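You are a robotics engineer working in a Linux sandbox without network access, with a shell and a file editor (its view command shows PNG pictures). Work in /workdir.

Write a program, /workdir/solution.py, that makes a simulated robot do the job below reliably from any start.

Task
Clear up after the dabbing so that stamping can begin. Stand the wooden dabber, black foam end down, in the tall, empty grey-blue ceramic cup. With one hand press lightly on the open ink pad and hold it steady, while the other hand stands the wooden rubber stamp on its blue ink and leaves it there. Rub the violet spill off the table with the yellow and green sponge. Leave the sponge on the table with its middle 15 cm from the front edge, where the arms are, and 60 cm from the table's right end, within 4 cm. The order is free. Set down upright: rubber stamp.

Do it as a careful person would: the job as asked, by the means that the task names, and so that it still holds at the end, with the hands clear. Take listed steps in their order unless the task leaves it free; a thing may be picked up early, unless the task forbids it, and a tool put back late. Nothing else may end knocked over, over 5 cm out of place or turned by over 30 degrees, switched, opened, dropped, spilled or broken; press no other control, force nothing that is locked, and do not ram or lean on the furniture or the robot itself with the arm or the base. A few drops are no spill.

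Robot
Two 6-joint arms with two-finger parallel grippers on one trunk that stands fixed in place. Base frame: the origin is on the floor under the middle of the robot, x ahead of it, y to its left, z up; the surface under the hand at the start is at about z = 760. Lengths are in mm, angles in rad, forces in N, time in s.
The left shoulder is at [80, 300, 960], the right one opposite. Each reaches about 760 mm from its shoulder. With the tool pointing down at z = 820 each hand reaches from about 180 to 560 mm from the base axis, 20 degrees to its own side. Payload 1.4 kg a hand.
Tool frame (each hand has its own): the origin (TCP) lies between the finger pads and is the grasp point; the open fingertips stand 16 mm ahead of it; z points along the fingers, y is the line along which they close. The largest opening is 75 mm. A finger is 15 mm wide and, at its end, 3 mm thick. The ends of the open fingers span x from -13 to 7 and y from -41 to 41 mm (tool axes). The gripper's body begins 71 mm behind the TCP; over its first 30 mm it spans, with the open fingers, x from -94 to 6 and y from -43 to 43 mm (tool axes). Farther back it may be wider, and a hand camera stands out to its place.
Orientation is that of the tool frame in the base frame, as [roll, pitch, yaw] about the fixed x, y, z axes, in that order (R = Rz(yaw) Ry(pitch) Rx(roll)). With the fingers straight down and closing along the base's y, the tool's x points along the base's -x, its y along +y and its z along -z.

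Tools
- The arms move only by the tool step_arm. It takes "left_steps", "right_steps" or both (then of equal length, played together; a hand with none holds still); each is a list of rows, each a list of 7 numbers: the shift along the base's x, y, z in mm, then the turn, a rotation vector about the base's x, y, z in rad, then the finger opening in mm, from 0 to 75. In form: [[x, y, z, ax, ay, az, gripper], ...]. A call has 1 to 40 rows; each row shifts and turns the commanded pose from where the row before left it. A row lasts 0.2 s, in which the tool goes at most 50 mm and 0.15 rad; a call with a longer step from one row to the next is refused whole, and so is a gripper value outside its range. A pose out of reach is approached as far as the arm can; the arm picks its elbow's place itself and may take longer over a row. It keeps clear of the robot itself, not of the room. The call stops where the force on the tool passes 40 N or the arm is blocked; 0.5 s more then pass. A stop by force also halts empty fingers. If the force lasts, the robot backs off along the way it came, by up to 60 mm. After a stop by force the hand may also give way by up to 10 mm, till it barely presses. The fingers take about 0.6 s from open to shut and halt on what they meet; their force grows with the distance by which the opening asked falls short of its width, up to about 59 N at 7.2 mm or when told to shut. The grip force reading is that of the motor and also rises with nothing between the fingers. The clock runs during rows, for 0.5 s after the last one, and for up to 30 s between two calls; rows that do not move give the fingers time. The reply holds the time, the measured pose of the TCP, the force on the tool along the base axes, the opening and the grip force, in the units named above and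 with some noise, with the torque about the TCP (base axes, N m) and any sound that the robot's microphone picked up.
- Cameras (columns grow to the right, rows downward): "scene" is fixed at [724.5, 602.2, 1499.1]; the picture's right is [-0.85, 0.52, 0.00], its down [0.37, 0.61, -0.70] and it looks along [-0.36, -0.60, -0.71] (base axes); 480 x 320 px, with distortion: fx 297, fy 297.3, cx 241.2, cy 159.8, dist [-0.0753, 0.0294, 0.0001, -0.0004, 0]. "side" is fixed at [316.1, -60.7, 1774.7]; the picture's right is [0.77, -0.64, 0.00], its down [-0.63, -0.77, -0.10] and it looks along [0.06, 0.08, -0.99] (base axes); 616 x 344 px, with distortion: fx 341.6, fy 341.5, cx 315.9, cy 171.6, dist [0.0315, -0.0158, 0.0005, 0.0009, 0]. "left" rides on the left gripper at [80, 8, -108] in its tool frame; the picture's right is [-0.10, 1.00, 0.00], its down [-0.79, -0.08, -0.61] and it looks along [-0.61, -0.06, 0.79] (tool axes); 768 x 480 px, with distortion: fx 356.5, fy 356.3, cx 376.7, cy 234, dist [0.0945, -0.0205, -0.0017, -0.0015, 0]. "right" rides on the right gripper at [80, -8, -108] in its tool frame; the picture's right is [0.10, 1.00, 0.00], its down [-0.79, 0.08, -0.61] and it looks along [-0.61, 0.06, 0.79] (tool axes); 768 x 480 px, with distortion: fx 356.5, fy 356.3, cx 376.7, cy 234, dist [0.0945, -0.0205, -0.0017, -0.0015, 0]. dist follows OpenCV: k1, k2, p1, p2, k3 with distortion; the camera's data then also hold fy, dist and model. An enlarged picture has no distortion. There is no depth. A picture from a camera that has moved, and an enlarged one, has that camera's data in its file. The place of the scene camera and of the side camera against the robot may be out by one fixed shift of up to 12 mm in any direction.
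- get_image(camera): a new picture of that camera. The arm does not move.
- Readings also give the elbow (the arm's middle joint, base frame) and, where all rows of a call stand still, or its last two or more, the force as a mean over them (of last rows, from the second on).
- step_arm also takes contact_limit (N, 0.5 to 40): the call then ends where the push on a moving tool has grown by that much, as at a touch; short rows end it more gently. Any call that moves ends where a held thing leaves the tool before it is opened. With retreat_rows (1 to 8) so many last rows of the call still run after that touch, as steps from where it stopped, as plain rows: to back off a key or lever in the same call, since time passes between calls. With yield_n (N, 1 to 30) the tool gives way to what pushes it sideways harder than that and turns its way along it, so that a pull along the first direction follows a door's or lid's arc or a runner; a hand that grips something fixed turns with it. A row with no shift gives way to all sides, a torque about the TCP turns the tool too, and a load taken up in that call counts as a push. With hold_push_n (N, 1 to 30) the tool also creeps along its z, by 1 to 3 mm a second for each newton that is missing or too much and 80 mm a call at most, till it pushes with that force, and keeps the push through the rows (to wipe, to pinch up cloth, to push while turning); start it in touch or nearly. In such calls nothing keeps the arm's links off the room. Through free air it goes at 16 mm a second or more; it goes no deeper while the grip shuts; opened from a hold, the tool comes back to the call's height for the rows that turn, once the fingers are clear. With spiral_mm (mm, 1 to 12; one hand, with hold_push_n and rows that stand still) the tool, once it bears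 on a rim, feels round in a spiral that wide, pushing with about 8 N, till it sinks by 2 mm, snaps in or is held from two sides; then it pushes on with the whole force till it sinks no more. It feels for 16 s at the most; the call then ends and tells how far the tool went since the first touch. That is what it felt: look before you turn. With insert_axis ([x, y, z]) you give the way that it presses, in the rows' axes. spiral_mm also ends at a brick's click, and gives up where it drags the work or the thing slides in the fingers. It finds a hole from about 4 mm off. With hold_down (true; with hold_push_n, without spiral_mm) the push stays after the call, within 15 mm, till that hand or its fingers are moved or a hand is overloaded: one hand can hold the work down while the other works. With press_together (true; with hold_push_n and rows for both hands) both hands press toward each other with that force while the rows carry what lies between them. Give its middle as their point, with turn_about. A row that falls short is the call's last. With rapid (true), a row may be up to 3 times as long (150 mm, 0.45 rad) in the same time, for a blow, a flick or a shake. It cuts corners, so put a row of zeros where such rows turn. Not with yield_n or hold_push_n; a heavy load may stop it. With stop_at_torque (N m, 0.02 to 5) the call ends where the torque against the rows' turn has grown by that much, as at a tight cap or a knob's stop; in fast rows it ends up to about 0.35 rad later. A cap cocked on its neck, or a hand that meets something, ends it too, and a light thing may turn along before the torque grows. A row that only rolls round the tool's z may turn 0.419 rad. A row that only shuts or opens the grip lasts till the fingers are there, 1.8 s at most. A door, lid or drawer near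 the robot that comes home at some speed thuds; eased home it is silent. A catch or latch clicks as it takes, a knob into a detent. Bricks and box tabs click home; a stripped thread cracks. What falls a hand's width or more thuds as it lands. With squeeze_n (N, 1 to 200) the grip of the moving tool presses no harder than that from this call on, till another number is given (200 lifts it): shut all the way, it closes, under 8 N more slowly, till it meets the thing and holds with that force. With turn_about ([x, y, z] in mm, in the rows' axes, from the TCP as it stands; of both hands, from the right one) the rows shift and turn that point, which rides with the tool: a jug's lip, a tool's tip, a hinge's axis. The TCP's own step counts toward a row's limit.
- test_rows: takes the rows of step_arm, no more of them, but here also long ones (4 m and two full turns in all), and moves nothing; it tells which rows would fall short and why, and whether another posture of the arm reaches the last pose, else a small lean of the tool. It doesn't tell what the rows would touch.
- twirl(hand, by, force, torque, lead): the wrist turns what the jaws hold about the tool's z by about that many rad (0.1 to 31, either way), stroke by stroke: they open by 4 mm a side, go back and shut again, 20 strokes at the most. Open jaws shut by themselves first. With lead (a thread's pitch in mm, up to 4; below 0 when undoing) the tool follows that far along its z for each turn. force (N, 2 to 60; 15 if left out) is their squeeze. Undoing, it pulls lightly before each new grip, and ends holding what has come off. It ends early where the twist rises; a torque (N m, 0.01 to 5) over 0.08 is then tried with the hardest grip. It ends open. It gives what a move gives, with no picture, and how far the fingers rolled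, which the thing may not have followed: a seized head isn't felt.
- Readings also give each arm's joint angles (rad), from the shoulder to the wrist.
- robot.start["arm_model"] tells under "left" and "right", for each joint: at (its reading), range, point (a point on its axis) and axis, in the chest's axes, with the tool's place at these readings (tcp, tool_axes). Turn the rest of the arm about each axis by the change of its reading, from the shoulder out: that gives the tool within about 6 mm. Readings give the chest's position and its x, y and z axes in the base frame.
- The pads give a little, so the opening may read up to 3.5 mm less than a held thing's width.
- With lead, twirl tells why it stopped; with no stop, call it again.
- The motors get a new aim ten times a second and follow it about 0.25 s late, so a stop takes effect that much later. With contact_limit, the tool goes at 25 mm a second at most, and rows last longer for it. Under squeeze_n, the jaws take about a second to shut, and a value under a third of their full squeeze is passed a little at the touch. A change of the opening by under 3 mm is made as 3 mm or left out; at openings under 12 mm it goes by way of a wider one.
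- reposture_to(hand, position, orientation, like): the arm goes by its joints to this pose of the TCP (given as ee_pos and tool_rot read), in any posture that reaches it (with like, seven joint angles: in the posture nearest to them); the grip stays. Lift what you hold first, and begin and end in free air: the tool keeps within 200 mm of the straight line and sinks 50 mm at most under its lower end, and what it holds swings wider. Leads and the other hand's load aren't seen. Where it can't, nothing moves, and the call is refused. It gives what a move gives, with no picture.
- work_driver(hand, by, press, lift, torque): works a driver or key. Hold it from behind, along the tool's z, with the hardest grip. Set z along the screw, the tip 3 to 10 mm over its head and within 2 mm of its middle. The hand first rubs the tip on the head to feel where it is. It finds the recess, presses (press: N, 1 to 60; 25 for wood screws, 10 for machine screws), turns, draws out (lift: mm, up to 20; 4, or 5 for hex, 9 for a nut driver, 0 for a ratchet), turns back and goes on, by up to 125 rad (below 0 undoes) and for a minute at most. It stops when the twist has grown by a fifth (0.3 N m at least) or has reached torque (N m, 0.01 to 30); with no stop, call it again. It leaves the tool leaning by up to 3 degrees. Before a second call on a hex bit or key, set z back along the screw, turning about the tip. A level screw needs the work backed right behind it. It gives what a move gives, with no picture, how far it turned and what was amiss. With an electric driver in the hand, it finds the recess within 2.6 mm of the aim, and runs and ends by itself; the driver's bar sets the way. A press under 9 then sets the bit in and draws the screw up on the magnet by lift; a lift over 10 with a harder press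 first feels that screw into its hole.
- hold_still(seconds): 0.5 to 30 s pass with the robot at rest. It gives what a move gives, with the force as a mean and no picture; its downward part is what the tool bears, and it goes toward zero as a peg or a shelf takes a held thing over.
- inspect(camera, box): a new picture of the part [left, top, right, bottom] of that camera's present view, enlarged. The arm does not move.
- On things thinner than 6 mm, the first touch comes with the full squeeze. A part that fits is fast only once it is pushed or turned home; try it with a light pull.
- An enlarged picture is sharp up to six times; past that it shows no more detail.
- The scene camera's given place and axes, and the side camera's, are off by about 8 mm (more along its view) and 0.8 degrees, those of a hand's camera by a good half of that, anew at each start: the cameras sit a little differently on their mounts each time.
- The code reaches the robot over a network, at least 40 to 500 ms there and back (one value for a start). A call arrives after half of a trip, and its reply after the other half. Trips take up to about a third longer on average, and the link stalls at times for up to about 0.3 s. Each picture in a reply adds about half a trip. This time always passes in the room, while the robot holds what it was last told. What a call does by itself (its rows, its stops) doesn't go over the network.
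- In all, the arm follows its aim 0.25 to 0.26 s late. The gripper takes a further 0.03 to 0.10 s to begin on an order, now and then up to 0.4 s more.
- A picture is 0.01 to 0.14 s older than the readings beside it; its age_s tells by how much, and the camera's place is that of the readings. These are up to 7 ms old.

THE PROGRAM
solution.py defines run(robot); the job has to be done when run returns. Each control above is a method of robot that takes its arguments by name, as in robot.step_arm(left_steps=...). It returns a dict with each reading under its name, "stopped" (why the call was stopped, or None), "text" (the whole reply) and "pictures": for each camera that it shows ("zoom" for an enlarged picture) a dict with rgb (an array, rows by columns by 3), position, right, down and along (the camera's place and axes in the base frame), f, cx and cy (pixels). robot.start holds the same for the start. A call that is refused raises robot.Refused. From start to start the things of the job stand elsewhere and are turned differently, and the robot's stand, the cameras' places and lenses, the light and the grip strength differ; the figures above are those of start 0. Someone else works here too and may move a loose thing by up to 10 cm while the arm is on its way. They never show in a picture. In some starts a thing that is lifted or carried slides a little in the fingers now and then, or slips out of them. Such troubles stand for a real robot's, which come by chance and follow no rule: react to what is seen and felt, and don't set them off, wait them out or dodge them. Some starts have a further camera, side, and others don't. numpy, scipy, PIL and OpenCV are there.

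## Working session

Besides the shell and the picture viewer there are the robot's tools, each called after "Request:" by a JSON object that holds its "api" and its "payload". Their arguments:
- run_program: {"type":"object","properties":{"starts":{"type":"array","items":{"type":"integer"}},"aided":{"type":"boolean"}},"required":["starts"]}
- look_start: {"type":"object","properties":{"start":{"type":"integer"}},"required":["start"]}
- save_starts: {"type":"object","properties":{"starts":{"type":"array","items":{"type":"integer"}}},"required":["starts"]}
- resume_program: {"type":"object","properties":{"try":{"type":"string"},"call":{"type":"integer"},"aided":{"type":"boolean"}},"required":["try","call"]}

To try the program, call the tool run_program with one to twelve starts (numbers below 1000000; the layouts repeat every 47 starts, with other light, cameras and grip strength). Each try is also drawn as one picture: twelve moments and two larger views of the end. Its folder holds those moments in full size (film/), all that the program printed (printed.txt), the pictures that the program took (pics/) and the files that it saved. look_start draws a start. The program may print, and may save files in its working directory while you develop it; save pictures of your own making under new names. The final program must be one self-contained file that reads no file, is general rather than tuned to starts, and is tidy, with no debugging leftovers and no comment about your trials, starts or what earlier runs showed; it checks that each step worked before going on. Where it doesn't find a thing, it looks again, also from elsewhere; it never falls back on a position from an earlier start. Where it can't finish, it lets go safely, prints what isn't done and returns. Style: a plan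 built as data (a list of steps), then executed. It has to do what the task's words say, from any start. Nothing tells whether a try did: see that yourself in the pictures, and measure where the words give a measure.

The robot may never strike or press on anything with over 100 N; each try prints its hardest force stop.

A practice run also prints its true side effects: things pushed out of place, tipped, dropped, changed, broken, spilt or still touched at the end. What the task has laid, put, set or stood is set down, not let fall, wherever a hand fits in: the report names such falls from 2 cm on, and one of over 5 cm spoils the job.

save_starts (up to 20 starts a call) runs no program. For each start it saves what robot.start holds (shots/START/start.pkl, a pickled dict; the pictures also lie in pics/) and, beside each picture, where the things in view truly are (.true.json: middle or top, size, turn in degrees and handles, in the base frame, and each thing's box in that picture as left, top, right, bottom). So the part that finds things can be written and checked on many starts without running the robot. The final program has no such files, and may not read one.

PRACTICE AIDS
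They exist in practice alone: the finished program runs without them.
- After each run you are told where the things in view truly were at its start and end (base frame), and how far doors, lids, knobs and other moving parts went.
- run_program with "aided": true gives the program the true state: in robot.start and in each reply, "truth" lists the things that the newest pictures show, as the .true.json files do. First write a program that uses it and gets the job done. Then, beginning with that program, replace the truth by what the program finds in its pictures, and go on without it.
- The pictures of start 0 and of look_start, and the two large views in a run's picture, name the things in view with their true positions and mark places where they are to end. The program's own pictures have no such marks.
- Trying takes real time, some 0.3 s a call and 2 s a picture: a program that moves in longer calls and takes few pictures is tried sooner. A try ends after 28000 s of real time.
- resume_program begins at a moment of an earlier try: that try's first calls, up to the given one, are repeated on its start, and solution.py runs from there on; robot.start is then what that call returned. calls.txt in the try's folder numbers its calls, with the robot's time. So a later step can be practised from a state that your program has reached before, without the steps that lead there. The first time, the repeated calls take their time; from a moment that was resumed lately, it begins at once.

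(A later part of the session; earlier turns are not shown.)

View /workdir/runs/016_start0/stains.png

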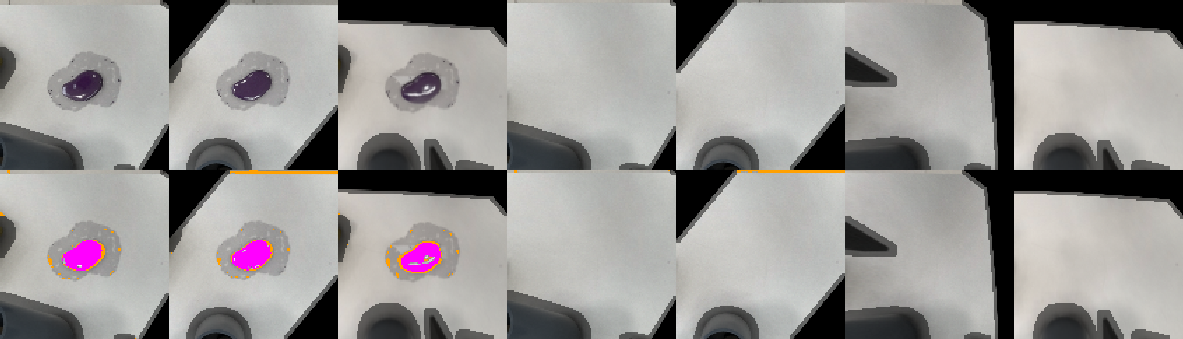

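```bash
cd /workdir; ls; ls dev; wc -l dev/p*.py; cat dev/devsol.py; cat dev/devlog.py; cat dev/lg.sh
```

```text
dev
pics
runs
shots
solution.py
start0
__pycache__
colstat.py
common.py
devlog.py
devsol.py
dv.py
err.pkl
kin.py
lg.sh
looks.py
old_p1.py
p1_vision.py
p2_arm.py
p3_find.py
p3b_table.py
p4_rig.py
p5_eyes.py
p6_handle.py
p7_job.py
scene0.png
scene1.png
scene2.png
scene3.png
side0.png
t1.py
t10.py
t11.py
t12.py
t13.py
t14.py
t15.py
t16.py
t17.py
t2.py
t3.py
t4.py
t5.py
t6.py
t7.py
t8.py
t9.py
v.png
v2.png
  380 dev/p1_vision.py
  145 dev/p2_arm.py
  141 dev/p3_find.py
   58 dev/p3b_table.py
  187 dev/p4_rig.py
  207 dev/p5_eyes.py
  223 dev/p6_handle.py
  365 dev/p7_job.py
 1706 total
import sys; sys.path.insert(0,'/workdir/dev')
import p7_job, traceback
from p7_job import *
import devlog
def run(robot):
    robot=devlog.Spy(robot,globals()); devlog.attach(globals(),robot)
    Job.note=lambda s,*a: robot.say('NOTE',*a)
    try: p7_job.run(robot)
    except Exception as e:
        robot.say(traceback.format_exc()); print('CRASH',repr(e)[:150],traceback.extract_tb(e.__traceback__)[-1][:3])
# development only: logs what the program sees and does against the truth
import sys,time; sys.path.insert(0,'/workdir/dev')
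import numpy as np, cv2
from dv import NAMES, truepose, draw
np.set_printoptions(linewidth=200,suppress=True,precision=1)
class Spy:
    def __init__(s,robot,G):
        s.robot=robot; s.start=robot.start; s.Refused=robot.Refused; s.truth={}; s.f=open('log.txt','w'); s.n=0; s.G=G; s.t=0; s.note(robot.start); s.k=0; s.stains=[]
    def say(s,*a): print('%6.1f #%d'%(s.t,s.n),*a,file=s.f,flush=True)
    def note(s,r):
        s.t=r.get('time',s.t)
        for t in r.get('truth') or []:
            if 'centre' in t:
                o=s.truth.get(t['name']); s.truth[t['name']]=t
                if o and t['name'] in('ink pad','brush pot') and np.abs(np.array(o['centre'])-t['centre']).max()>1.5: s.say('NOTE moved',t['name'],np.array(t['centre'])-o['centre'])
    def __getattr__(s,name):
        f=getattr(s.robot,name)
        def call(**k):
            r=f(**k); s.n+=1; s.note(r)
            if name in('step_arm','hold_still'):
                for h in('left','right'):
                    if h+'_steps' in k or name=='hold_still':
                        R=np.array(k.get(h+'_steps',[[0]*7]))
                        s.say(' ',h[0],len(R),R[:,:3].sum(0),'->',np.array(r[h+'_ee_pos']),'F',np.array(r[h+'_ft_force']),'w',r[h+'_grip_width'],r[h+'_grip_force'],{a:b for a,b in k.items() if 'steps' not in a} or '',r['stopped'] or '', r['text'][-300:] if 'sound' in r['text'].lower() or 'hear' in r['text'].lower() else '')
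            return r
        return call
def attach(G,spy):
    Eyes,Belief=G['Eyes'],G['Belief']; SH=G['SHAPES']
    sight=Belief.sight
    def sight2(s,view,name):
        r=sight(s,view,name); o=''
        t=spy.truth.get(NAMES[name])
        if t: o='err %s tilt %s'%((s.middle(name)-t['centre']),t.get('tilt'))
        spy.say('    sight',view.camera,name,'OK' if r else 'NO',np.round(s.last[1:4],2).tolist(),s.last[4][:3],o); return r
    Belief.sight=sight2
    look=Eyes.look; recs=[]
    def picture(job,view,area,found):
        im=view.sample(view.rgb,view.project(area)); im[~found[2]]//=2; m=im.copy(); m[found[1]]=(255,160,0); m[found[0]]=(255,0,255)
        spy.stains=spy.stains+[cv2.resize(np.vstack([im,m])[:,:,::-1],None,fx=1.4,fy=1.4,interpolation=cv2.INTER_NEAREST)]; cv2.imwrite('stains.png',np.hstack(spy.stains))
    G['Job'].picture=picture
    def look2(s,hand,name=None):
        s.last_load=None; v,r=look(s,hand,name); im=v.rgb.copy(); im[v.open<.5]//=2
        for n,p in s.arms.standing().items():
            if (s.belief.middle(n)-v.eye.at)@v.eye.turn[:,2]>60: draw(v,SH[n],p,im)
        o=''
        if s.last_load and hand in s.arms.held:
            n,g=s.arms.held[hand]; draw(v,SH[n],s.last_load[1],im,(0,255,0)); p=s.arms.tool(hand)*g; t=spy.truth.get(NAMES[n])
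            o='load %.2f at %s axis %s'%(s.last_load[0],g.at,g.turn[:,2]*100)+(' err %s'%(p(G['MIDDLE'][n])-t['centre']) if t else '')
        spy.k+=1; cv2.putText(im,'%d %s %s %.2f'%(spy.k,hand,name,r),(5,470),0,1,(255,255,0),2); cv2.imwrite('look%02d.jpg'%spy.k,im[:,:,::-1])
        spy.say('look',spy.k,hand,name,'%.2f'%r,'cam',s.belief.error[hand][:3],np.degrees(s.belief.error[hand][6:]),o); return v,r
    Eyes.look=look2
#!/bin/bash
# lg.sh RUN : notes, stops
grep -E "NOTE|stopped|SETBACK| NO " /workdir/runs/$1/log.txt | grep -v "dabber NO" | cut -c1-${2:-170}
```

```bash
cd /workdir/dev; cat p1_vision.py p2_arm.py
```

```text
from contextlib import suppress
from itertools import chain

import cv2
import numpy as np
from scipy.spatial.transform import Rotation, Slerp

TABLE_Z = 760.0
UP = np.array([0.0, 0.0, 1.0])
FLAT = 1 - UP
rad = np.radians
norm = np.linalg.norm


# ---------------------------------------------------------------- geometry

def spin(vector):
    return Rotation.from_rotvec(np.array(vector, float)).as_matrix()


def spin_between(a, b):
    return Rotation.from_matrix(b @ np.swapaxes(a, -1, -2)).as_rotvec()


def level(angle):
    return np.stack([np.cos(angle), np.sin(angle), np.zeros_like(angle)], -1)


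def bearing(vector):
    return float(np.arctan2(vector[1], vector[0]))


def wrap(angle, period=2 * np.pi):
    return (angle + period / 2) % period - period / 2


class Pose:
    """A place and a turn, or a whole row of them."""

    def __init__(self, at, turn=None):
        at, turn = np.asarray(at, float), np.eye(3) if turn is None else turn
        count = np.broadcast_shapes(at.shape[:-1], turn.shape[:-2])
        self.at = np.broadcast_to(at, count + (3,))
        self.turn = np.broadcast_to(turn, count + (3, 3))

    @staticmethod
    def row(poses):
        return Pose(np.concatenate([p.at.reshape(-1, 3) for p in poses]),
                    np.concatenate([p.turn.reshape(-1, 3, 3) for p in poses]))

    def __len__(self):
        return len(self.at)

    def __getitem__(self, index):
        return Pose(self.at[index], self.turn[index])

    def __call__(self, points):
        points = np.asarray(points, float)
        at = self.at if points.ndim == 1 else self.at[..., None, :]
        return points @ np.swapaxes(self.turn, -1, -2) + at

    def __mul__(self, other):
        return Pose((self.turn @ other.at[..., None])[..., 0] + self.at, self.turn @ other.turn)

    def inverse(self):
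        back = np.swapaxes(self.turn, -1, -2)
        return Pose(-(back @ self.at[..., None])[..., 0], back)

    def shifted(self, by):
        return Pose(self.at + by, self.turn)

    def swung(self, vector, pivot):
        turn = spin(vector)
        return Pose(turn @ (self.at - pivot) + pivot, turn @ self.turn)

    @property
    def yaw(self):
        return bearing(self.turn[:, 0])


def on_table(xy, yaw=0.0):
    return Pose([xy[0], xy[1], TABLE_Z], spin(UP * yaw))


# ---------------------------------------------------------------- shapes of the things

def turned(*profile):
    """Points on a solid of revolution, from (radius, height) pairs."""
    ring = np.linspace(0, 2 * np.pi, 32, endpoint=False)
    return np.array([[r * np.cos(a), r * np.sin(a), z] for r, z in profile for a in ring])


def slab(length, width, low, high, corner, offset=0.0):
    """Points on a box with rounded upright edges."""
    points = []
    for k, (sx, sy) in enumerate([(1, 1), (-1, 1), (-1, -1), (1, -1)]):
        middle = np.array([sx * (length / 2 - corner), sy * (width / 2 - corner) + offset, 0])
        for angle in np.linspace(k, k + 1, 5) * np.pi / 2:
            points += [middle + corner * level(angle) + z * UP for z in (low, high)]
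    return np.array(points)


# Each thing is a list of convex parts with a colour; later parts cover earlier ones.
SHAPES = {
    "dabber": [("dark", turned((12.5, 0), (12.5, 20.5))),
               ("wood", turned((12.2, 20.5), (12.2, 24.5), (4.2, 28))),
               ("wood", turned((4.2, 28), (4.2, 100)))],
    "stamp": [("wood", np.vstack([slab(62, 32, 6, 16, 2), slab(59, 29, 4, 18, 1)])),
              ("wood", turned((8.5, 18), (7, 36))),
              ("wood", turned((7, 36), (15, 56), (15.7, 62), (14.5, 70), (7, 78)))],
    "cup": [("slate", turned((33, 0), (35, 95))),
            ("hollow", turned((30.5, 95)))],
    "pad": [("case", slab(110, 70, 0, 8, 3, 37)),
            ("case", slab(110, 72, 0, 16, 3, -36)),
            ("ink", slab(98, 60, 14, 14, 2, -36))],
    "sponge": [("foam", slab(93.5, 63, 0, 32, 8)),
               ("green", slab(93.5, 63, 25, 32, 8))],
}

INK = np.array([0.0, -36.0, 14.0])
CUP_FLOOR, CUP_RIM = 6.0, 95.0

# Colours against white: middle and half range of the hue in degrees, full strength, highest saturation.
HUES = {"wood": (-55, 14, 0.19, 3), "slate": (140, 22, 0.08, 0.34), "ink": (122, 18, 0.22, 3),
        "green": (-146, 25, 0.15, 3), "foam": (-115, 50, 0.15, 3), "violet": (50, 28, 0.12, 3)}


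# ---------------------------------------------------------------- pictures

def ramp(value, low, high):
    return np.clip((value - low) / (high - low), 0, 1)


def white_of(rgb):
    """The colour of the white surfaces that fill most of a whole picture."""
    pixels = cv2.resize(rgb, None, fx=0.25, fy=0.25, interpolation=cv2.INTER_AREA)
    pixels = pixels.reshape(-1, 3).astype(np.float32)
    pixels = pixels[pixels.max(1) < 252]
    light = pixels.mean(1)
    return np.median(pixels[light >= np.percentile(light, 60)], 0)


class View:
    """A picture with its camera, and maps of how much each pixel is of each colour."""

    def __init__(self, camera, picture, white=None):
        self.camera, self.rgb = camera, picture["rgb"]
        self.size = np.array(self.rgb.shape[1::-1])
        self.eye = Pose(picture["position"], np.column_stack([picture[k] for k in ("right", "down", "along")]))
        self.carrier, self.mount = self.eye, Pose(np.zeros(3))
        self.focal = np.array([picture["f"], picture.get("fy", picture["f"])])
        self.centre = np.array([picture["cx"], picture["cy"]])
        self.dist = np.array(picture.get("dist", np.zeros(5)), float)
        self.white = white_of(self.rgb) if white is None else white
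        self.open = np.ones(self.rgb.shape[:2], np.float32)
        smooth = cv2.GaussianBlur(self.rgb.astype(np.float32), (0, 0), 0.8)
        self.tone = np.log((smooth + 6) / (self.white + 6)).astype(np.float32)
        red, green, blue = np.moveaxis(self.tone, 2, 0)
        self.hue = np.degrees(np.arctan2(blue - green, red - green))
        self.chroma = np.hypot(red - green, blue - green)
        self.light = np.exp(self.tone.mean(2))
        self.maps = {}

    def colour(self, name):
        if name not in self.maps:
            if name == "dark":
                value = ramp(self.light, 0.66, 0.42) * ramp(self.chroma, 0.24, 0.14)
            elif name == "case":
                value = np.maximum(ramp(self.light, 0.72, 0.45), self.colour("ink"))
            elif name == "hollow":
                value = ramp(self.light, 0.75, 0.3) * ramp(self.chroma, 0.5, 0.38)
            else:
                middle, spread, strength, most = HUES[name]
                value = (ramp(np.abs(wrap(self.hue - middle, 360)), spread + 6, spread - 2)
                         * ramp(self.chroma * self.light, 0.2 * strength, strength)
                         * ramp(self.chroma, 1.25 * most, most))
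            self.maps[name] = value.astype(np.float32)
        return self.maps[name]

    def project(self, points):
        local = (np.asarray(points, float) - self.eye.at) @ self.eye.turn
        flat = np.clip(local[..., :2] / np.maximum(local[..., 2:], 5.0), -1.6, 1.6)
        x, y = flat[..., 0], flat[..., 1]
        k1, k2, p1, p2, k3 = self.dist
        r2 = x * x + y * y
        gain = 1 + r2 * (k1 + r2 * (k2 + r2 * k3))
        bent = np.stack([x * gain + 2 * p1 * x * y + p2 * (r2 + 2 * x * x),
                         y * gain + p1 * (r2 + 2 * y * y) + 2 * p2 * x * y], -1)
        return bent * self.focal + self.centre

    def rays(self, pixels):
        flat = ((np.asarray(pixels, float) - self.centre) / self.focal).reshape(-1, 1, 2)
        flat = cv2.undistortPoints(flat, np.eye(3), self.dist).reshape(-1, 2)
        rays = np.column_stack([flat, np.ones(len(flat))]) @ self.eye.turn.T
        return rays / norm(rays, axis=1, keepdims=True)

    def ground(self, pixels, height=0.0):
        """Where the pixels' rays meet a level plane above the table."""
        rays = self.rays(pixels)
        return self.eye.at + rays * (TABLE_Z + height - self.eye.at[2]) / np.minimum(rays[:, 2:], -0.02)

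    def sample(self, image, pixels):
        pixels = np.asarray(pixels, np.float32)
        rows = pixels.reshape(len(pixels), -1, 2)
        values = cv2.remap(image, rows[..., 0], rows[..., 1], cv2.INTER_LINEAR)
        return values.reshape(pixels.shape[:-1] + image.shape[2:])

    def scale(self, point):
        """Pixels to a millimetre at a point."""
        return self.focal[0] / max((point - self.eye.at) @ self.eye.turn[:, 2], 30.0)


# ---------------------------------------------------------------- fitting a shape to a picture

def outline(view, parts, pose, spacing):
    """Points along the visible outline of each part: (colour, own points, outward normals)."""
    pixels = [view.project(pose(points)).astype(np.float32) for _, points in parts]
    hulls = [cv2.convexHull(p, returnPoints=False).ravel() for p in pixels]
    result = []
    for i, (colour, points) in enumerate(parts):
        ring = np.append(hulls[i], hulls[i][0])
        steps = np.diff(pixels[i][ring], axis=0)
        lengths = norm(steps, axis=1) + 1e-6
        ends = np.cumsum(lengths)
        marks = np.arange(spacing / 2, ends[-1], max(spacing, ends[-1] / 150))
        k = np.searchsorted(ends, marks)
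        share = ((ends[k] - marks) / lengths[k])[:, None]
        own = points[ring[k]] * share + points[ring[k + 1]] * (1 - share)
        normals = np.column_stack([steps[k, 1], -steps[k, 0]]) / lengths[k, None]
        edge = view.project(pose(own))
        keep = np.ones(len(own), bool)
        for j, (other, _) in enumerate(parts):
            if j > i or (j < i and other == colour):
                hull = pixels[j][hulls[j]]
                probes = edge + normals * (1 if other == colour else -2)
                keep &= np.array([cv2.pointPolygonTest(hull, tuple(p), True) < -0.5 for p in probes], bool)
        if keep.any():
            result.append((colour, own[keep], normals[keep]))
    return result


def find_edges(view, colour, pixels, normals, reach):
    """For each outline point, how far along its normal the colour ends, and how clearly."""
    side = 3
    offsets = np.arange(-reach - side, reach + side + 1)
    lines = pixels[:, None] + offsets[:, None] * normals[:, None]
    values = view.sample(view.colour(colour), lines)
    shown = view.sample(view.open, lines)
    kernel = np.array([[1.0] * side + [0.0] + [-1.0] * side], np.float32) / side
    steps = cv2.filter2D(values, -1, kernel)[:, side:-side]
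    steps *= cv2.erode(shown, np.ones((1, 2 * side + 1), np.uint8))[:, side:-side] > 0.99
    offsets = offsets[side:-side]
    best = np.argmax(steps * (1 - 0.4 * np.abs(offsets) / reach), axis=1)
    clear = steps[np.arange(len(best)), best]
    near = offsets[best][:, None] + np.arange(-3.0, 3.01, 0.5)
    tones = np.exp(view.sample(view.tone, pixels[:, None] + near[..., None] * normals[:, None]))
    change = tones[:, -1] - tones[:, 0]
    slope = np.maximum(np.einsum("ijk,ik->ij", np.diff(tones, axis=1), change), 0) ** 2 + 1e-12
    exact = (slope * (near[:, 1:] - 0.25)).sum(1) / slope.sum(1)
    return exact, ramp(clear, 0.15, 0.5)


def middle_of(parts):
    points = np.vstack([points for _, points in parts])
    return (points.min(0) + points.max(0)) / 2


def fit_outline(view, parts, pose, covariance, start=np.zeros(3), reaches=(14, 10, 6, 4, 3, 3)):
    """The shift and the turn about its middle that lay a shape's outline on the edges seen.

    Takes the covariance of these six numbers; gives them, their new covariance and the fitted pose.
    """
    middle = pose(middle_of(parts))
    root = np.linalg.cholesky(covariance)
    numbers = np.linalg.solve(root, np.append(start, np.zeros(3)))
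    weighted = np.zeros((1, 6))

    def placed(values):
        change = root @ values
        return pose.swung(change[3:], middle).shifted(change[:3])

    for reach in reaches:
        found = []
        for colour, own, normals in outline(view, parts, placed(numbers), 3.0):
            pixels = view.project(placed(numbers)(own))
            shift, clear = find_edges(view, colour, pixels, normals, reach)
            found.append((own, normals, pixels + shift[:, None] * normals, clear))
        if not found:
            break
        own, normals, edges, clear = (np.concatenate(x) for x in zip(*found))
        trust = clear * min(1.0, 40 / max(clear.sum(), 1))

        def errors(values):
            return ((view.project(placed(values)(own)) - edges) * normals).sum(1)

        for _ in range(2):
            now = errors(numbers)
            weight = np.sqrt(trust / (1 + (now / (0.3 * reach)) ** 2)) / (0.25 * reach)
            weighted = 100 * weight[:, None] * np.column_stack([errors(numbers + n) - now for n in np.eye(6) / 100])
            numbers = numbers - np.linalg.solve(weighted.T @ weighted + np.eye(6), weighted.T @ (weight * now) + numbers)
    return root @ numbers, root @ np.linalg.solve(weighted.T @ weighted + np.eye(6), root.T), placed(numbers)


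def agreement(view, parts, pose):
    """How well the picture shows a shape at a pose (0 to 1), and how much of it is in view."""
    gap = np.clip(2.5 * view.scale(pose.at), 1.0, 3.0)
    scores, shown = {}, {}
    for colour, own, normals in outline(view, parts, pose, 2.0):
        pairs = view.project(pose(own))[:, None] + np.array([-gap, gap + 0.5])[:, None] * normals[:, None]
        inside, outside = view.sample(view.colour(colour), pairs).T
        seen = view.sample(view.open, pairs).min(1) > 0.99
        scores.setdefault(colour, []).extend(ramp(inside - outside, 0.05, 0.45)[seen])
        shown.setdefault(colour, []).extend(seen)
    means = [np.mean(scores[colour]) for colour in scores if np.mean(shown[colour]) > 0.3]
    if not means:
        return 0.0, 0.0
    return float(0.5 * np.mean(means) + 0.5 * np.min(means)), float(np.concatenate(list(shown.values())).mean())


def slide_shape(view, parts, pose, span):
    """Slides a shape over the picture by up to span pixels; gives the best overlap and its pose."""
    pixels = [view.project(pose(points)) for _, points in parts]
    every = np.vstack(pixels)
    shrink = max(1.0, np.ptp(every, axis=0).max() / 44)
    corner = every.min(0) - 4 * shrink
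    size = np.ceil(np.ptp(every, axis=0) / shrink).astype(int) + 9
    margin = int(np.ceil(span / shrink))
    warp = np.array([[shrink, 0, corner[0] - margin * shrink], [0, shrink, corner[1] - margin * shrink]])
    total = 0.0
    colours = list(dict.fromkeys(colour for colour, _ in parts))
    for colour in colours:
        mask = np.zeros(size[::-1], np.uint8)
        for (other, _), p in zip(parts, pixels):
            if other == colour or (colour, other) == ("dark", "wood"):
                hull = cv2.convexHull(np.round((p - corner) / shrink * 16).astype(np.int32))
                cv2.fillConvexPoly(mask, hull, 255 * (other == colour), cv2.LINE_8, 4)
        inner = (mask > 0).astype(np.float32)
        ring = cv2.dilate(inner, np.ones((7, 7), np.uint8)) - inner
        window = cv2.warpAffine(view.colour(colour) * view.open, warp, tuple(size + 2 * margin),
                                flags=cv2.INTER_LINEAR | cv2.WARP_INVERSE_MAP)
        kernel = inner / max(inner.sum(), 1) - 0.8 * ring / max(ring.sum(), 1)
        total = total + cv2.matchTemplate(window, kernel, cv2.TM_CCORR) / len(colours)
    _, best, _, place = cv2.minMaxLoc(total)
    middle = pose(middle_of(parts))
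    old = view.project(middle)
    rays = view.rays([old, old + (np.array(place) - margin) * shrink])
    return best, pose.shifted((rays[1] - rays[0]) * norm(middle - view.eye.at))


# ---------------------------------------------------------------- the fingers in a hand's picture

# Sections of a finger along the tool's z: (z, far side in x, thickness).
FINGER = [(15.5, -5, 2.5), (5, -14.5, 4.0), (-14, -27.5, 7.7), (-35, -41, 17.3), (-52, -52, 22.3)]


def finger_parts(opening):
    parts = []
    for sign in (-1, 1):
        sections = [[[7, sign * opening / 2, z], [7, sign * (opening / 2 + thick), z],
                     [far, sign * opening / 2, z]] for z, far, thick in FINGER]
        parts += [("dark", np.array(a + b, float)) for a, b in zip(sections, sections[1:])]
    return parts


def hide(view, parts, pose, border=3):
    """Marks what a shape covers as not seen."""
    for _, points in parts:
        hull = cv2.convexHull(np.round(view.project(pose(points))).astype(np.int32))
        cv2.fillConvexPoly(view.open, hull, 0.0)
        cv2.polylines(view.open, [hull], True, 0.0, 2 * border)


def measure_mount(view, tool, opening):
    """Where a hand's camera sits on the tool, judged from the fingers if they are clear."""
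    parts = finger_parts(opening)
    view.open[int(0.7 * view.size[1]):] = 0
    change, _, pose = fit_outline(view, parts, tool, np.diag([12.0] * 3 + [0.003] * 3) ** 2,
                                  reaches=(30, 20, 12, 8, 5, 3, 3))
    clear = agreement(view, parts, pose)[0] > 0.5 and norm(change) < 24
    return (pose if clear else tool).inverse() * view.eye
from p1_vision import *


# ---------------------------------------------------------------- the arms' kinematics

SIDE = {"left": 1.0, "right": -1.0}
OTHER = {"left": "right", "right": "left"}
UPPER_ARM, FOREARM, WRIST, HAND, TCP_OFFSET, ELBOW_OFFSET = 263.95, 252.2, 74.1, 166.1, 44.2, 0.2403
# Usable ranges of base yaw, shoulder, elbow, wrist pitch, wrist yaw and roll.
JOINT_LOW = np.array([-2.3, -1.2, 0.48, -1.5, -1.35, -2.02])
JOINT_HIGH = np.array([2.3, 2.0, 2.90, 1.5, 1.35, 2.02])


def aimed(heading, tilt, roll=0.0):
    """Tool turns whose z leans by tilt from straight down toward heading, then rolled about z."""
    angles = np.stack(np.broadcast_arrays(heading, np.pi - np.asarray(tilt), roll), -1)
    return Rotation.from_euler("ZYZ", angles).as_matrix()


def arm_base(hand):
    return np.array([60.0, 300.0 * SIDE[hand], 960.0])


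def joints_for(hand, tools):
    """Joint angles, elbow up, for a row of tool poses; a pose too far away gets a straight elbow."""
    x, z = tools.turn[:, :, 0], tools.turn[:, :, 2]
    wrist = tools.at - HAND * z - TCP_OFFSET * x - arm_base(hand)
    yaw = np.arctan2(wrist[:, 1], wrist[:, 0])
    across = level(yaw + np.pi / 2)
    pitch = np.arctan2((z * level(yaw)).sum(1), z[:, 2]) % (2 * np.pi)
    out = norm(wrist[:, :2], axis=1) - 20 - WRIST * np.sin(pitch)
    rise = wrist[:, 2] - WRIST * np.cos(pitch)
    bend = np.arccos(np.clip((out ** 2 + rise ** 2 - UPPER_ARM ** 2 - FOREARM ** 2)
                             / (2 * UPPER_ARM * FOREARM), -1, 1))
    shoulder = np.arctan2(out, rise) - np.arctan2(FOREARM * np.sin(bend), UPPER_ARM + FOREARM * np.cos(bend))
    elbow = bend + ELBOW_OFFSET
    unrolled = np.cos(pitch)[:, None] * level(yaw) - np.sin(pitch)[:, None] * UP
    roll = np.arctan2((x * np.cross(z, unrolled)).sum(1), (x * unrolled).sum(1))
    sideways = np.arcsin(np.clip((z * across).sum(1), -1, 1))
    return np.column_stack([yaw, shoulder, elbow, pitch - shoulder - elbow, sideways, roll])


def links_for(hand, joints):
    """The tool poses, and the shoulder, elbow, wrist and wrist motor, for a row of joint angles."""
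    yaw, shoulder, elbow, wrist, sideways, roll = joints.T
    ahead = level(yaw)

    def along(angle):
        return np.sin(angle)[:, None] * ahead + np.cos(angle)[:, None] * UP

    pitch = shoulder + elbow + wrist
    points = [arm_base(hand) + 20 * ahead]
    points.append(points[-1] + UPPER_ARM * along(shoulder))
    points.append(points[-1] + FOREARM * along(shoulder + elbow - ELBOW_OFFSET))
    centre = points[-1] + WRIST * along(pitch)
    unrolled = along(pitch + np.pi / 2)
    points.append(centre - 55 * unrolled)
    z = np.cos(sideways)[:, None] * along(pitch) + np.sin(sideways)[:, None] * level(yaw + np.pi / 2)
    x = np.cos(roll)[:, None] * unrolled + np.sin(roll)[:, None] * np.cross(z, unrolled)
    return Pose(centre + HAND * z + TCP_OFFSET * x, np.stack([x, np.cross(z, x), z], -1)), points


def nudged(hand, tools, offsets):
    """Where a tool pose, or a row of them, gets to if the joints turn a little further."""
    joints = joints_for(hand, Pose.row([tools]))
    moved = links_for(hand, joints + offsets)[0] * links_for(hand, joints)[0].inverse() * tools
    return moved[0] if tools.at.ndim == offsets.ndim == 1 else moved


def leverage(hand, tool):
    """How the turn of each joint shifts and turns the tool."""
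    moved = nudged(hand, tool, 1e-4 * np.eye(6))
    return np.hstack([moved.at - tool.at, spin_between(tool.turn, moved.turn)]).T / 1e-4


def joint_slack(joints):
    return np.minimum(joints - JOINT_LOW, JOINT_HIGH - joints).min(1)


# ---------------------------------------------------------------- keeping clear

def gripper_balls(opening):
    """Balls (x, y, z, radius in the tool frame) that fill the gripper; the fingertips come first."""
    sections = [(13.5, (4.5, -3), 1.2, 2.5), (3, (3.5, -5, -13), 2, 3.5), (-12, (2, -12, -26), 4, 5),
                (-28, (-2, -20, -42), 7, 9), (-46, (-6, -30, -55, -78), 11, 13),
                (-62, (-8, -32, -56, -80), 13, 14)]
    balls = [(x, sign * (opening / 2 + out), z, radius)
             for z, xs, out, radius in sections for x in xs for sign in (-1, 1)]
    balls += [(x, y, -74, 17) for x in (-10, -44, -78) for y in (-27, 0, 27)]
    balls += [(-44, 0, z, 33) for z in (-105, -135, -170)] + [(-80, 0, -98, 20)]
    balls += [(x, 0, -116, 8) for x in (5, 25, 45, 62)] + [(85, 0, -114, 22)]
    return np.array(balls, float)


TIP_BALLS, FINGER_BALLS = 10, 22


def arm_balls(hand, joints, tools, opening):
    """The middles and radii of balls that fill an arm, for a row of joint angles and tool poses."""
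    shoulder, elbow, wrist, motor = links_for(hand, joints)[1]
    own = gripper_balls(opening)
    links = [motor, wrist, elbow, (shoulder + elbow) / 2] + [wrist + (elbow - wrist) * s for s in (0.25, 0.5, 0.75)]
    return (np.concatenate([tools(own[:, :3]), np.stack(links, 1)], 1),
            np.append(own[:, 3], [42, 48, 50, 45, 45, 45, 45]))


def solids_of(parts):
    """Each part as a box with rounded upright edges: (middle, half sizes, corner radius)."""
    solids = []
    for _, points in parts:
        middle, half = (points.max(0) + points.min(0)) / 2, np.ptp(points, axis=0) / 2
        spare = norm(half[:2]) - norm((points - middle)[:, :2], axis=1).max()
        solids.append((middle, half, min(spare / (np.sqrt(2) - 1), half[:2].min())))
    return solids


SOLIDS = {name: solids_of(parts) for name, parts in SHAPES.items()}
SOLIDS["clutter"] = [(np.array([560.0, -800.0, 130.0]), np.array([320.0, 320.0, 130.0]), 0.0)]
SOLIDS["stand"] = [(np.array([0.0, 0.0, 440.0]), np.array([110.0, 390.0, 440.0]), 0.0),
                   (np.array([0.0, 0.0, 1300.0]), np.array([45.0, 45.0, 450.0]), 45.0)]


def distance_to(name, pose, points):
    """How far points lie from a thing."""
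    local = (points - pose.at) @ pose.turn
    nearest = np.inf
    for middle, half, corner in SOLIDS[name]:
        off = np.abs(local - middle) - half
        flat = off[..., :2] + corner
        side = norm(np.maximum(flat, 0), axis=-1) + np.minimum(flat.max(-1), 0) - corner
        tall = off[..., 2]
        nearest = np.minimum(nearest, np.hypot(np.maximum(side, 0), np.maximum(tall, 0))
                             + np.minimum(np.maximum(side, tall), 0))
    return nearest


def shape_points(name, count=60):
    points = np.vstack([points for _, points in SHAPES[name]])
    return points[np.linspace(0, len(points) - 1, count).astype(int)]


def ball_gap(middles, radii, others):
    """The gap between each set of balls in a row and one other set."""
    square = ((middles ** 2).sum(-1)[..., None] + (others[0] ** 2).sum(-1) - 2 * middles @ others[0].T)
    return (np.sqrt(np.maximum(square, 0)) - others[1] - radii[:, None]).min((1, 2))
```

```bash
cd /workdir/dev; cat p3_find.py p3b_table.py
```

```text
from p2_arm import *


# ---------------------------------------------------------------- finding things in a picture

def resting(name, turn):
    """The pose of a thing that lies on a level plane through the origin, turned so."""
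    points = np.vstack([points for _, points in SHAPES[name]]) @ turn.T
    return Pose(-np.append((points.min(0) + points.max(0))[:2] / 2, points[:, 2].min()), turn)


# The ways in which each thing can rest, upright first, each with the turn after which it looks the same.
RESTS = {
    "dabber": [(Pose(np.zeros(3)), 0), (resting("dabber", spin([0, rad(96), 0])), 2 * np.pi)],
    "stamp": [(Pose(np.zeros(3)), np.pi), (resting("stamp", spin([rad(90), 0, 0])), 2 * np.pi),
              (resting("stamp", spin([0, rad(109), 0])), 2 * np.pi)],
    "cup": [(Pose(np.zeros(3)), 0)],
    "pad": [(Pose(np.zeros(3)), 2 * np.pi)],
    "sponge": [(Pose(np.zeros(3)), np.pi), (resting("sponge", spin([np.pi, 0, 0])), np.pi),
               (resting("sponge", spin([np.pi / 2, 0, 0])), 2 * np.pi)],
}
MIDDLE = {name: middle_of(parts) for name, parts in SHAPES.items()}


def candidates(view, name, around, radius, rests, count):
    """The likeliest places of a thing on the table near a point: (overlap, pose)."""
    step = max(35.0, 0.13 * norm(view.eye.at - around))
    reach = np.arange(-(radius // step), radius // step + 1) * step
    seeds = np.array([around + [x, y, 0] for x in reach for y in reach if np.hypot(x, y) <= radius])
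    pixels = view.project(seeds + 30 * UP)
    found = []
    for seed in seeds[((pixels > -25) & (pixels < view.size + 25)).all(1)]:
        for rest, period in rests:
            for yaw in np.arange(0, period + 0.01, rad(24)):
                score, pose = slide_shape(view, SHAPES[name], on_table(seed, yaw) * rest, 0.8 * step * view.scale(seed))
                middle = view.ground(view.project(pose(MIDDLE[name])), rest(MIDDLE[name])[2])[0]
                found.append((score, pose.shifted(middle - pose(MIDDLE[name])), middle))
    best = []
    for score, pose, middle in sorted(found, key=lambda item: -item[0]):
        if len(best) < count and all(norm(middle - other(MIDDLE[name])) > 30 or pose.turn[2] @ other.turn[2] < 0.9
                                     for _, other in best):
            best.append((score, pose))
    return best


class Belief:
    """Where the things stand and how far each camera is off, with their joint covariance: a Kalman filter.

    A camera is off by a shift and a turn. For a hand these change from pose to pose, and come on top of
    what the lasting offsets of its six joints bring about.
    """

    FIXED_ERROR = np.array([11.0] * 3 + [0.014] * 3)
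    HAND_ERROR = np.array([2.5] * 3 + [0.009] * 3 + [0.022, 0.03, 0.036, 0.048, 0.048, 0.032])

    def __init__(self):
        cameras = dict(left=self.HAND_ERROR, right=self.HAND_ERROR, scene=self.FIXED_ERROR, side=self.FIXED_ERROR)
        sizes = {**cameras, **dict.fromkeys(SHAPES, np.ones(3))}
        ends = np.cumsum([len(size) for size in sizes.values()])
        self.slot = {name: np.arange(end - len(sizes[name]), end) for name, end in zip(sizes, ends)}
        self.covariance = np.diag(np.concatenate(list(sizes.values())) ** 2)
        self.error = {camera: np.zeros(len(size)) for camera, size in cameras.items()}
        self.things, self.lost = {}, set(SHAPES)
        for hand in SIDE:
            # The offsets all but cancel at the fingertips in the middle of the arm's range.
            effect = np.zeros((3, len(self.covariance)))
            effect[:, self.slot[hand][6:]] = leverage(hand, Pose([430, 250 * SIDE[hand], 820], aimed(0, 0)))[:3]
            shared = effect @ self.covariance
            self.covariance -= shared.T @ np.linalg.solve(shared @ effect.T + 16 * np.eye(3), shared)

    def middle(self, name):
        return self.things[name](MIDDLE[name])

    def doubt(self, name):
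        return np.sqrt(self.covariance.diagonal()[self.slot[name][:2]].sum())

    def as_true(self, camera, poses):
        """The true poses of a fixed camera or of a hand's tool, from those that are read."""
        error = self.error[camera]
        poses = nudged(camera, poses, error[6:]) if camera in SIDE else poses
        return Pose(poses.at + error[:3], spin(error[3:6]) @ poses.turn)

    def as_read(self, hand, tools):
        error = self.error[hand]
        return nudged(hand, Pose(tools.at - error[:3], spin(-error[3:6]) @ tools.turn), -error[6:])

    def correct(self, view):
        view.eye = self.as_true(view.camera, view.carrier) * view.mount

    def loosen(self, name, keep, size):
        """Keeps only a share of what is known about a camera or thing whose errors have that size."""
        slot = self.slot[name]
        self.covariance[slot] *= keep[:, None]
        self.covariance[:, slot] *= keep
        self.covariance[slot, slot] += (1 - keep ** 2) * size ** 2

    def moved(self, hand, amount):
        keep = np.repeat([0.5, 0.998], 6) ** amount
        self.loosen(hand, keep, self.HAND_ERROR)
        self.error[hand] = self.error[hand] * keep

    def put(self, name, pose, doubt):
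        self.things[name] = pose
        self.loosen(name, np.zeros(3), np.array([doubt, doubt, min(doubt / 60, 0.3)]))

    def lose(self, name, pose):
        """A thing has fallen from that pose, to somewhere below it."""
        self.put(name, on_table(pose(MIDDLE[name])), 80)
        self.lost.add(name)

    def sight(self, view, name):
        """Looks for a thing where it is expected; if it is there, takes that in and tells how well it was seen."""
        parts, pose, middle = SHAPES[name], self.things[name], self.middle(name)
        self.correct(view)
        effect = np.zeros((6, len(self.covariance)))
        effect[:, self.slot[name]] = np.eye(6)[:, [0, 1, 5]]
        swing = -np.eye(6)
        swing[:3, 3:] = np.cross(np.eye(3), middle - view.carrier.at)
        effect[:, self.slot[view.camera][:6]] = swing
        if view.camera in SIDE:
            effect[:, self.slot[view.camera][6:]] = swing @ leverage(view.camera, view.carrier)
        along = np.append(middle - view.eye.at, np.zeros(3)) * 0.015
        inexact = np.diag([0.8] * 3 + [0.06 if name == "cup" else 0.02] * 3) ** 2 + np.outer(along, along)
        expected = effect @ self.covariance @ effect.T + inexact
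        span = 2 * np.sqrt(expected.diagonal()[:3].sum()) * view.scale(middle)
        start = slide_shape(view, parts, pose, span)[1].at - pose.at
        change, left, fitted = fit_outline(view, parts, pose, expected, start)
        score, shown = agreement(view, parts, fitted)
        self.last = (name, score, shown, change @ np.linalg.solve(expected, change), change, fitted)
        if score < (0.45 if name == "cup" else 0.55) or shown < 0.3 or change @ np.linalg.solve(expected, change) > 30:
            return 0.0
        gain = np.linalg.solve(expected, effect @ self.covariance).T
        self.covariance = self.covariance - gain @ (expected - left) @ gain.T
        change = gain @ change
        self.error = {camera: error + change[self.slot[camera]] for camera, error in self.error.items()}
        for other, pose in self.things.items():
            x, y, yaw = change[self.slot[other]]
            self.things[other] = pose.swung(UP * yaw, self.middle(other)).shifted([x, y, 0])
        self.correct(view)
        self.lost.discard(name)
        return score * shown
from p3_find import *


# ---------------------------------------------------------------- the table and the spill

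def patch(frame, xs, ys):
    """A grid of points on the table, along the axes of a pose."""
    x, y = np.meshgrid(xs, ys, indexing="ij")
    return frame(np.stack([x, y, np.zeros(x.shape)], -1))


def overhead(view, image, points):
    """What a view's image holds at points on the table, and which of them it shows."""
    pixels = view.project(points)
    ahead = (points - view.eye.at) @ view.eye.turn[:, 2] > 0.45 * norm(points - view.eye.at, axis=-1)
    return view.sample(image, pixels), ahead & (view.sample(view.open, pixels) > 0.99)


def find_edge(views, frame, across, along, turns):
    """Finds where the light table top gives way to the darker floor.

    Tries lines near the frame's y axis, with the table toward its x. Gives the length of edge seen
    and a frame on the best line.
    """
    best = (0.0, frame)
    step = across[1] - across[0]
    for turn in turns:
        tried = frame.swung(UP * turn, frame.at)
        points, length = patch(tried, across, along), 0.0
        for view in views:
            light, seen = overhead(view, view.light, points)
            inner, outer = np.minimum(light[4:-2], light[6:]), np.maximum(light[2:-4], light[:-6])
            clear = ramp(inner, 0.72, 0.88) * ramp(light[4:-2] - light[2:-4], 0.02, 0.09) * ramp(inner - outer, 0.0, 0.07)
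            clear *= 0.4 + 0.6 * ramp(outer, 0.4, 0.6)
            length = length + (clear * (seen[6:] & seen[:-6])).sum(1) * (along[1] - along[0])
        length = np.convolve(length, [0.3, 0.4, 0.3], "same")
        if length.max() > best[0]:
            best = (length.max(), tried * Pose([across[3] + step * np.argmax(length), 0, 0]))
    return best


def find_stains(view, area):
    """Which points of a 2 mm grid on the table are violet, which are darker than their surroundings, and which are seen."""
    violet, seen = overhead(view, view.colour("violet"), area)
    light = np.where(seen, overhead(view, view.light, area)[0], 0).astype(np.float32)
    around = cv2.morphologyEx(cv2.blur(light, (3, 3)), cv2.MORPH_CLOSE, np.ones((21, 21), np.uint8))
    sharp = cv2.morphologyEx(light, cv2.MORPH_GRADIENT, np.ones((5, 5), np.uint8)) > 0.15 * around
    seen = cv2.erode(seen.astype(np.uint8), np.ones((5, 5), np.uint8)) > 0
    return (violet > 0.45) & seen, (light < 0.82 * around) & sharp & seen, seen


def find_spill(view, area):
    """The points of a grid on the table that lie in its largest violet blot."""
    violet, seen = overhead(view, view.colour("violet"), area)
    marked = ((violet > 0.45) & seen).astype(np.uint8)
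    count, labels = cv2.connectedComponents(cv2.dilate(marked, np.ones((5, 5), np.uint8)))
    blots = [area[(labels == k) & (marked > 0)] for k in range(1, count)]
    return max(blots, key=len, default=np.zeros((0, 3)))
```

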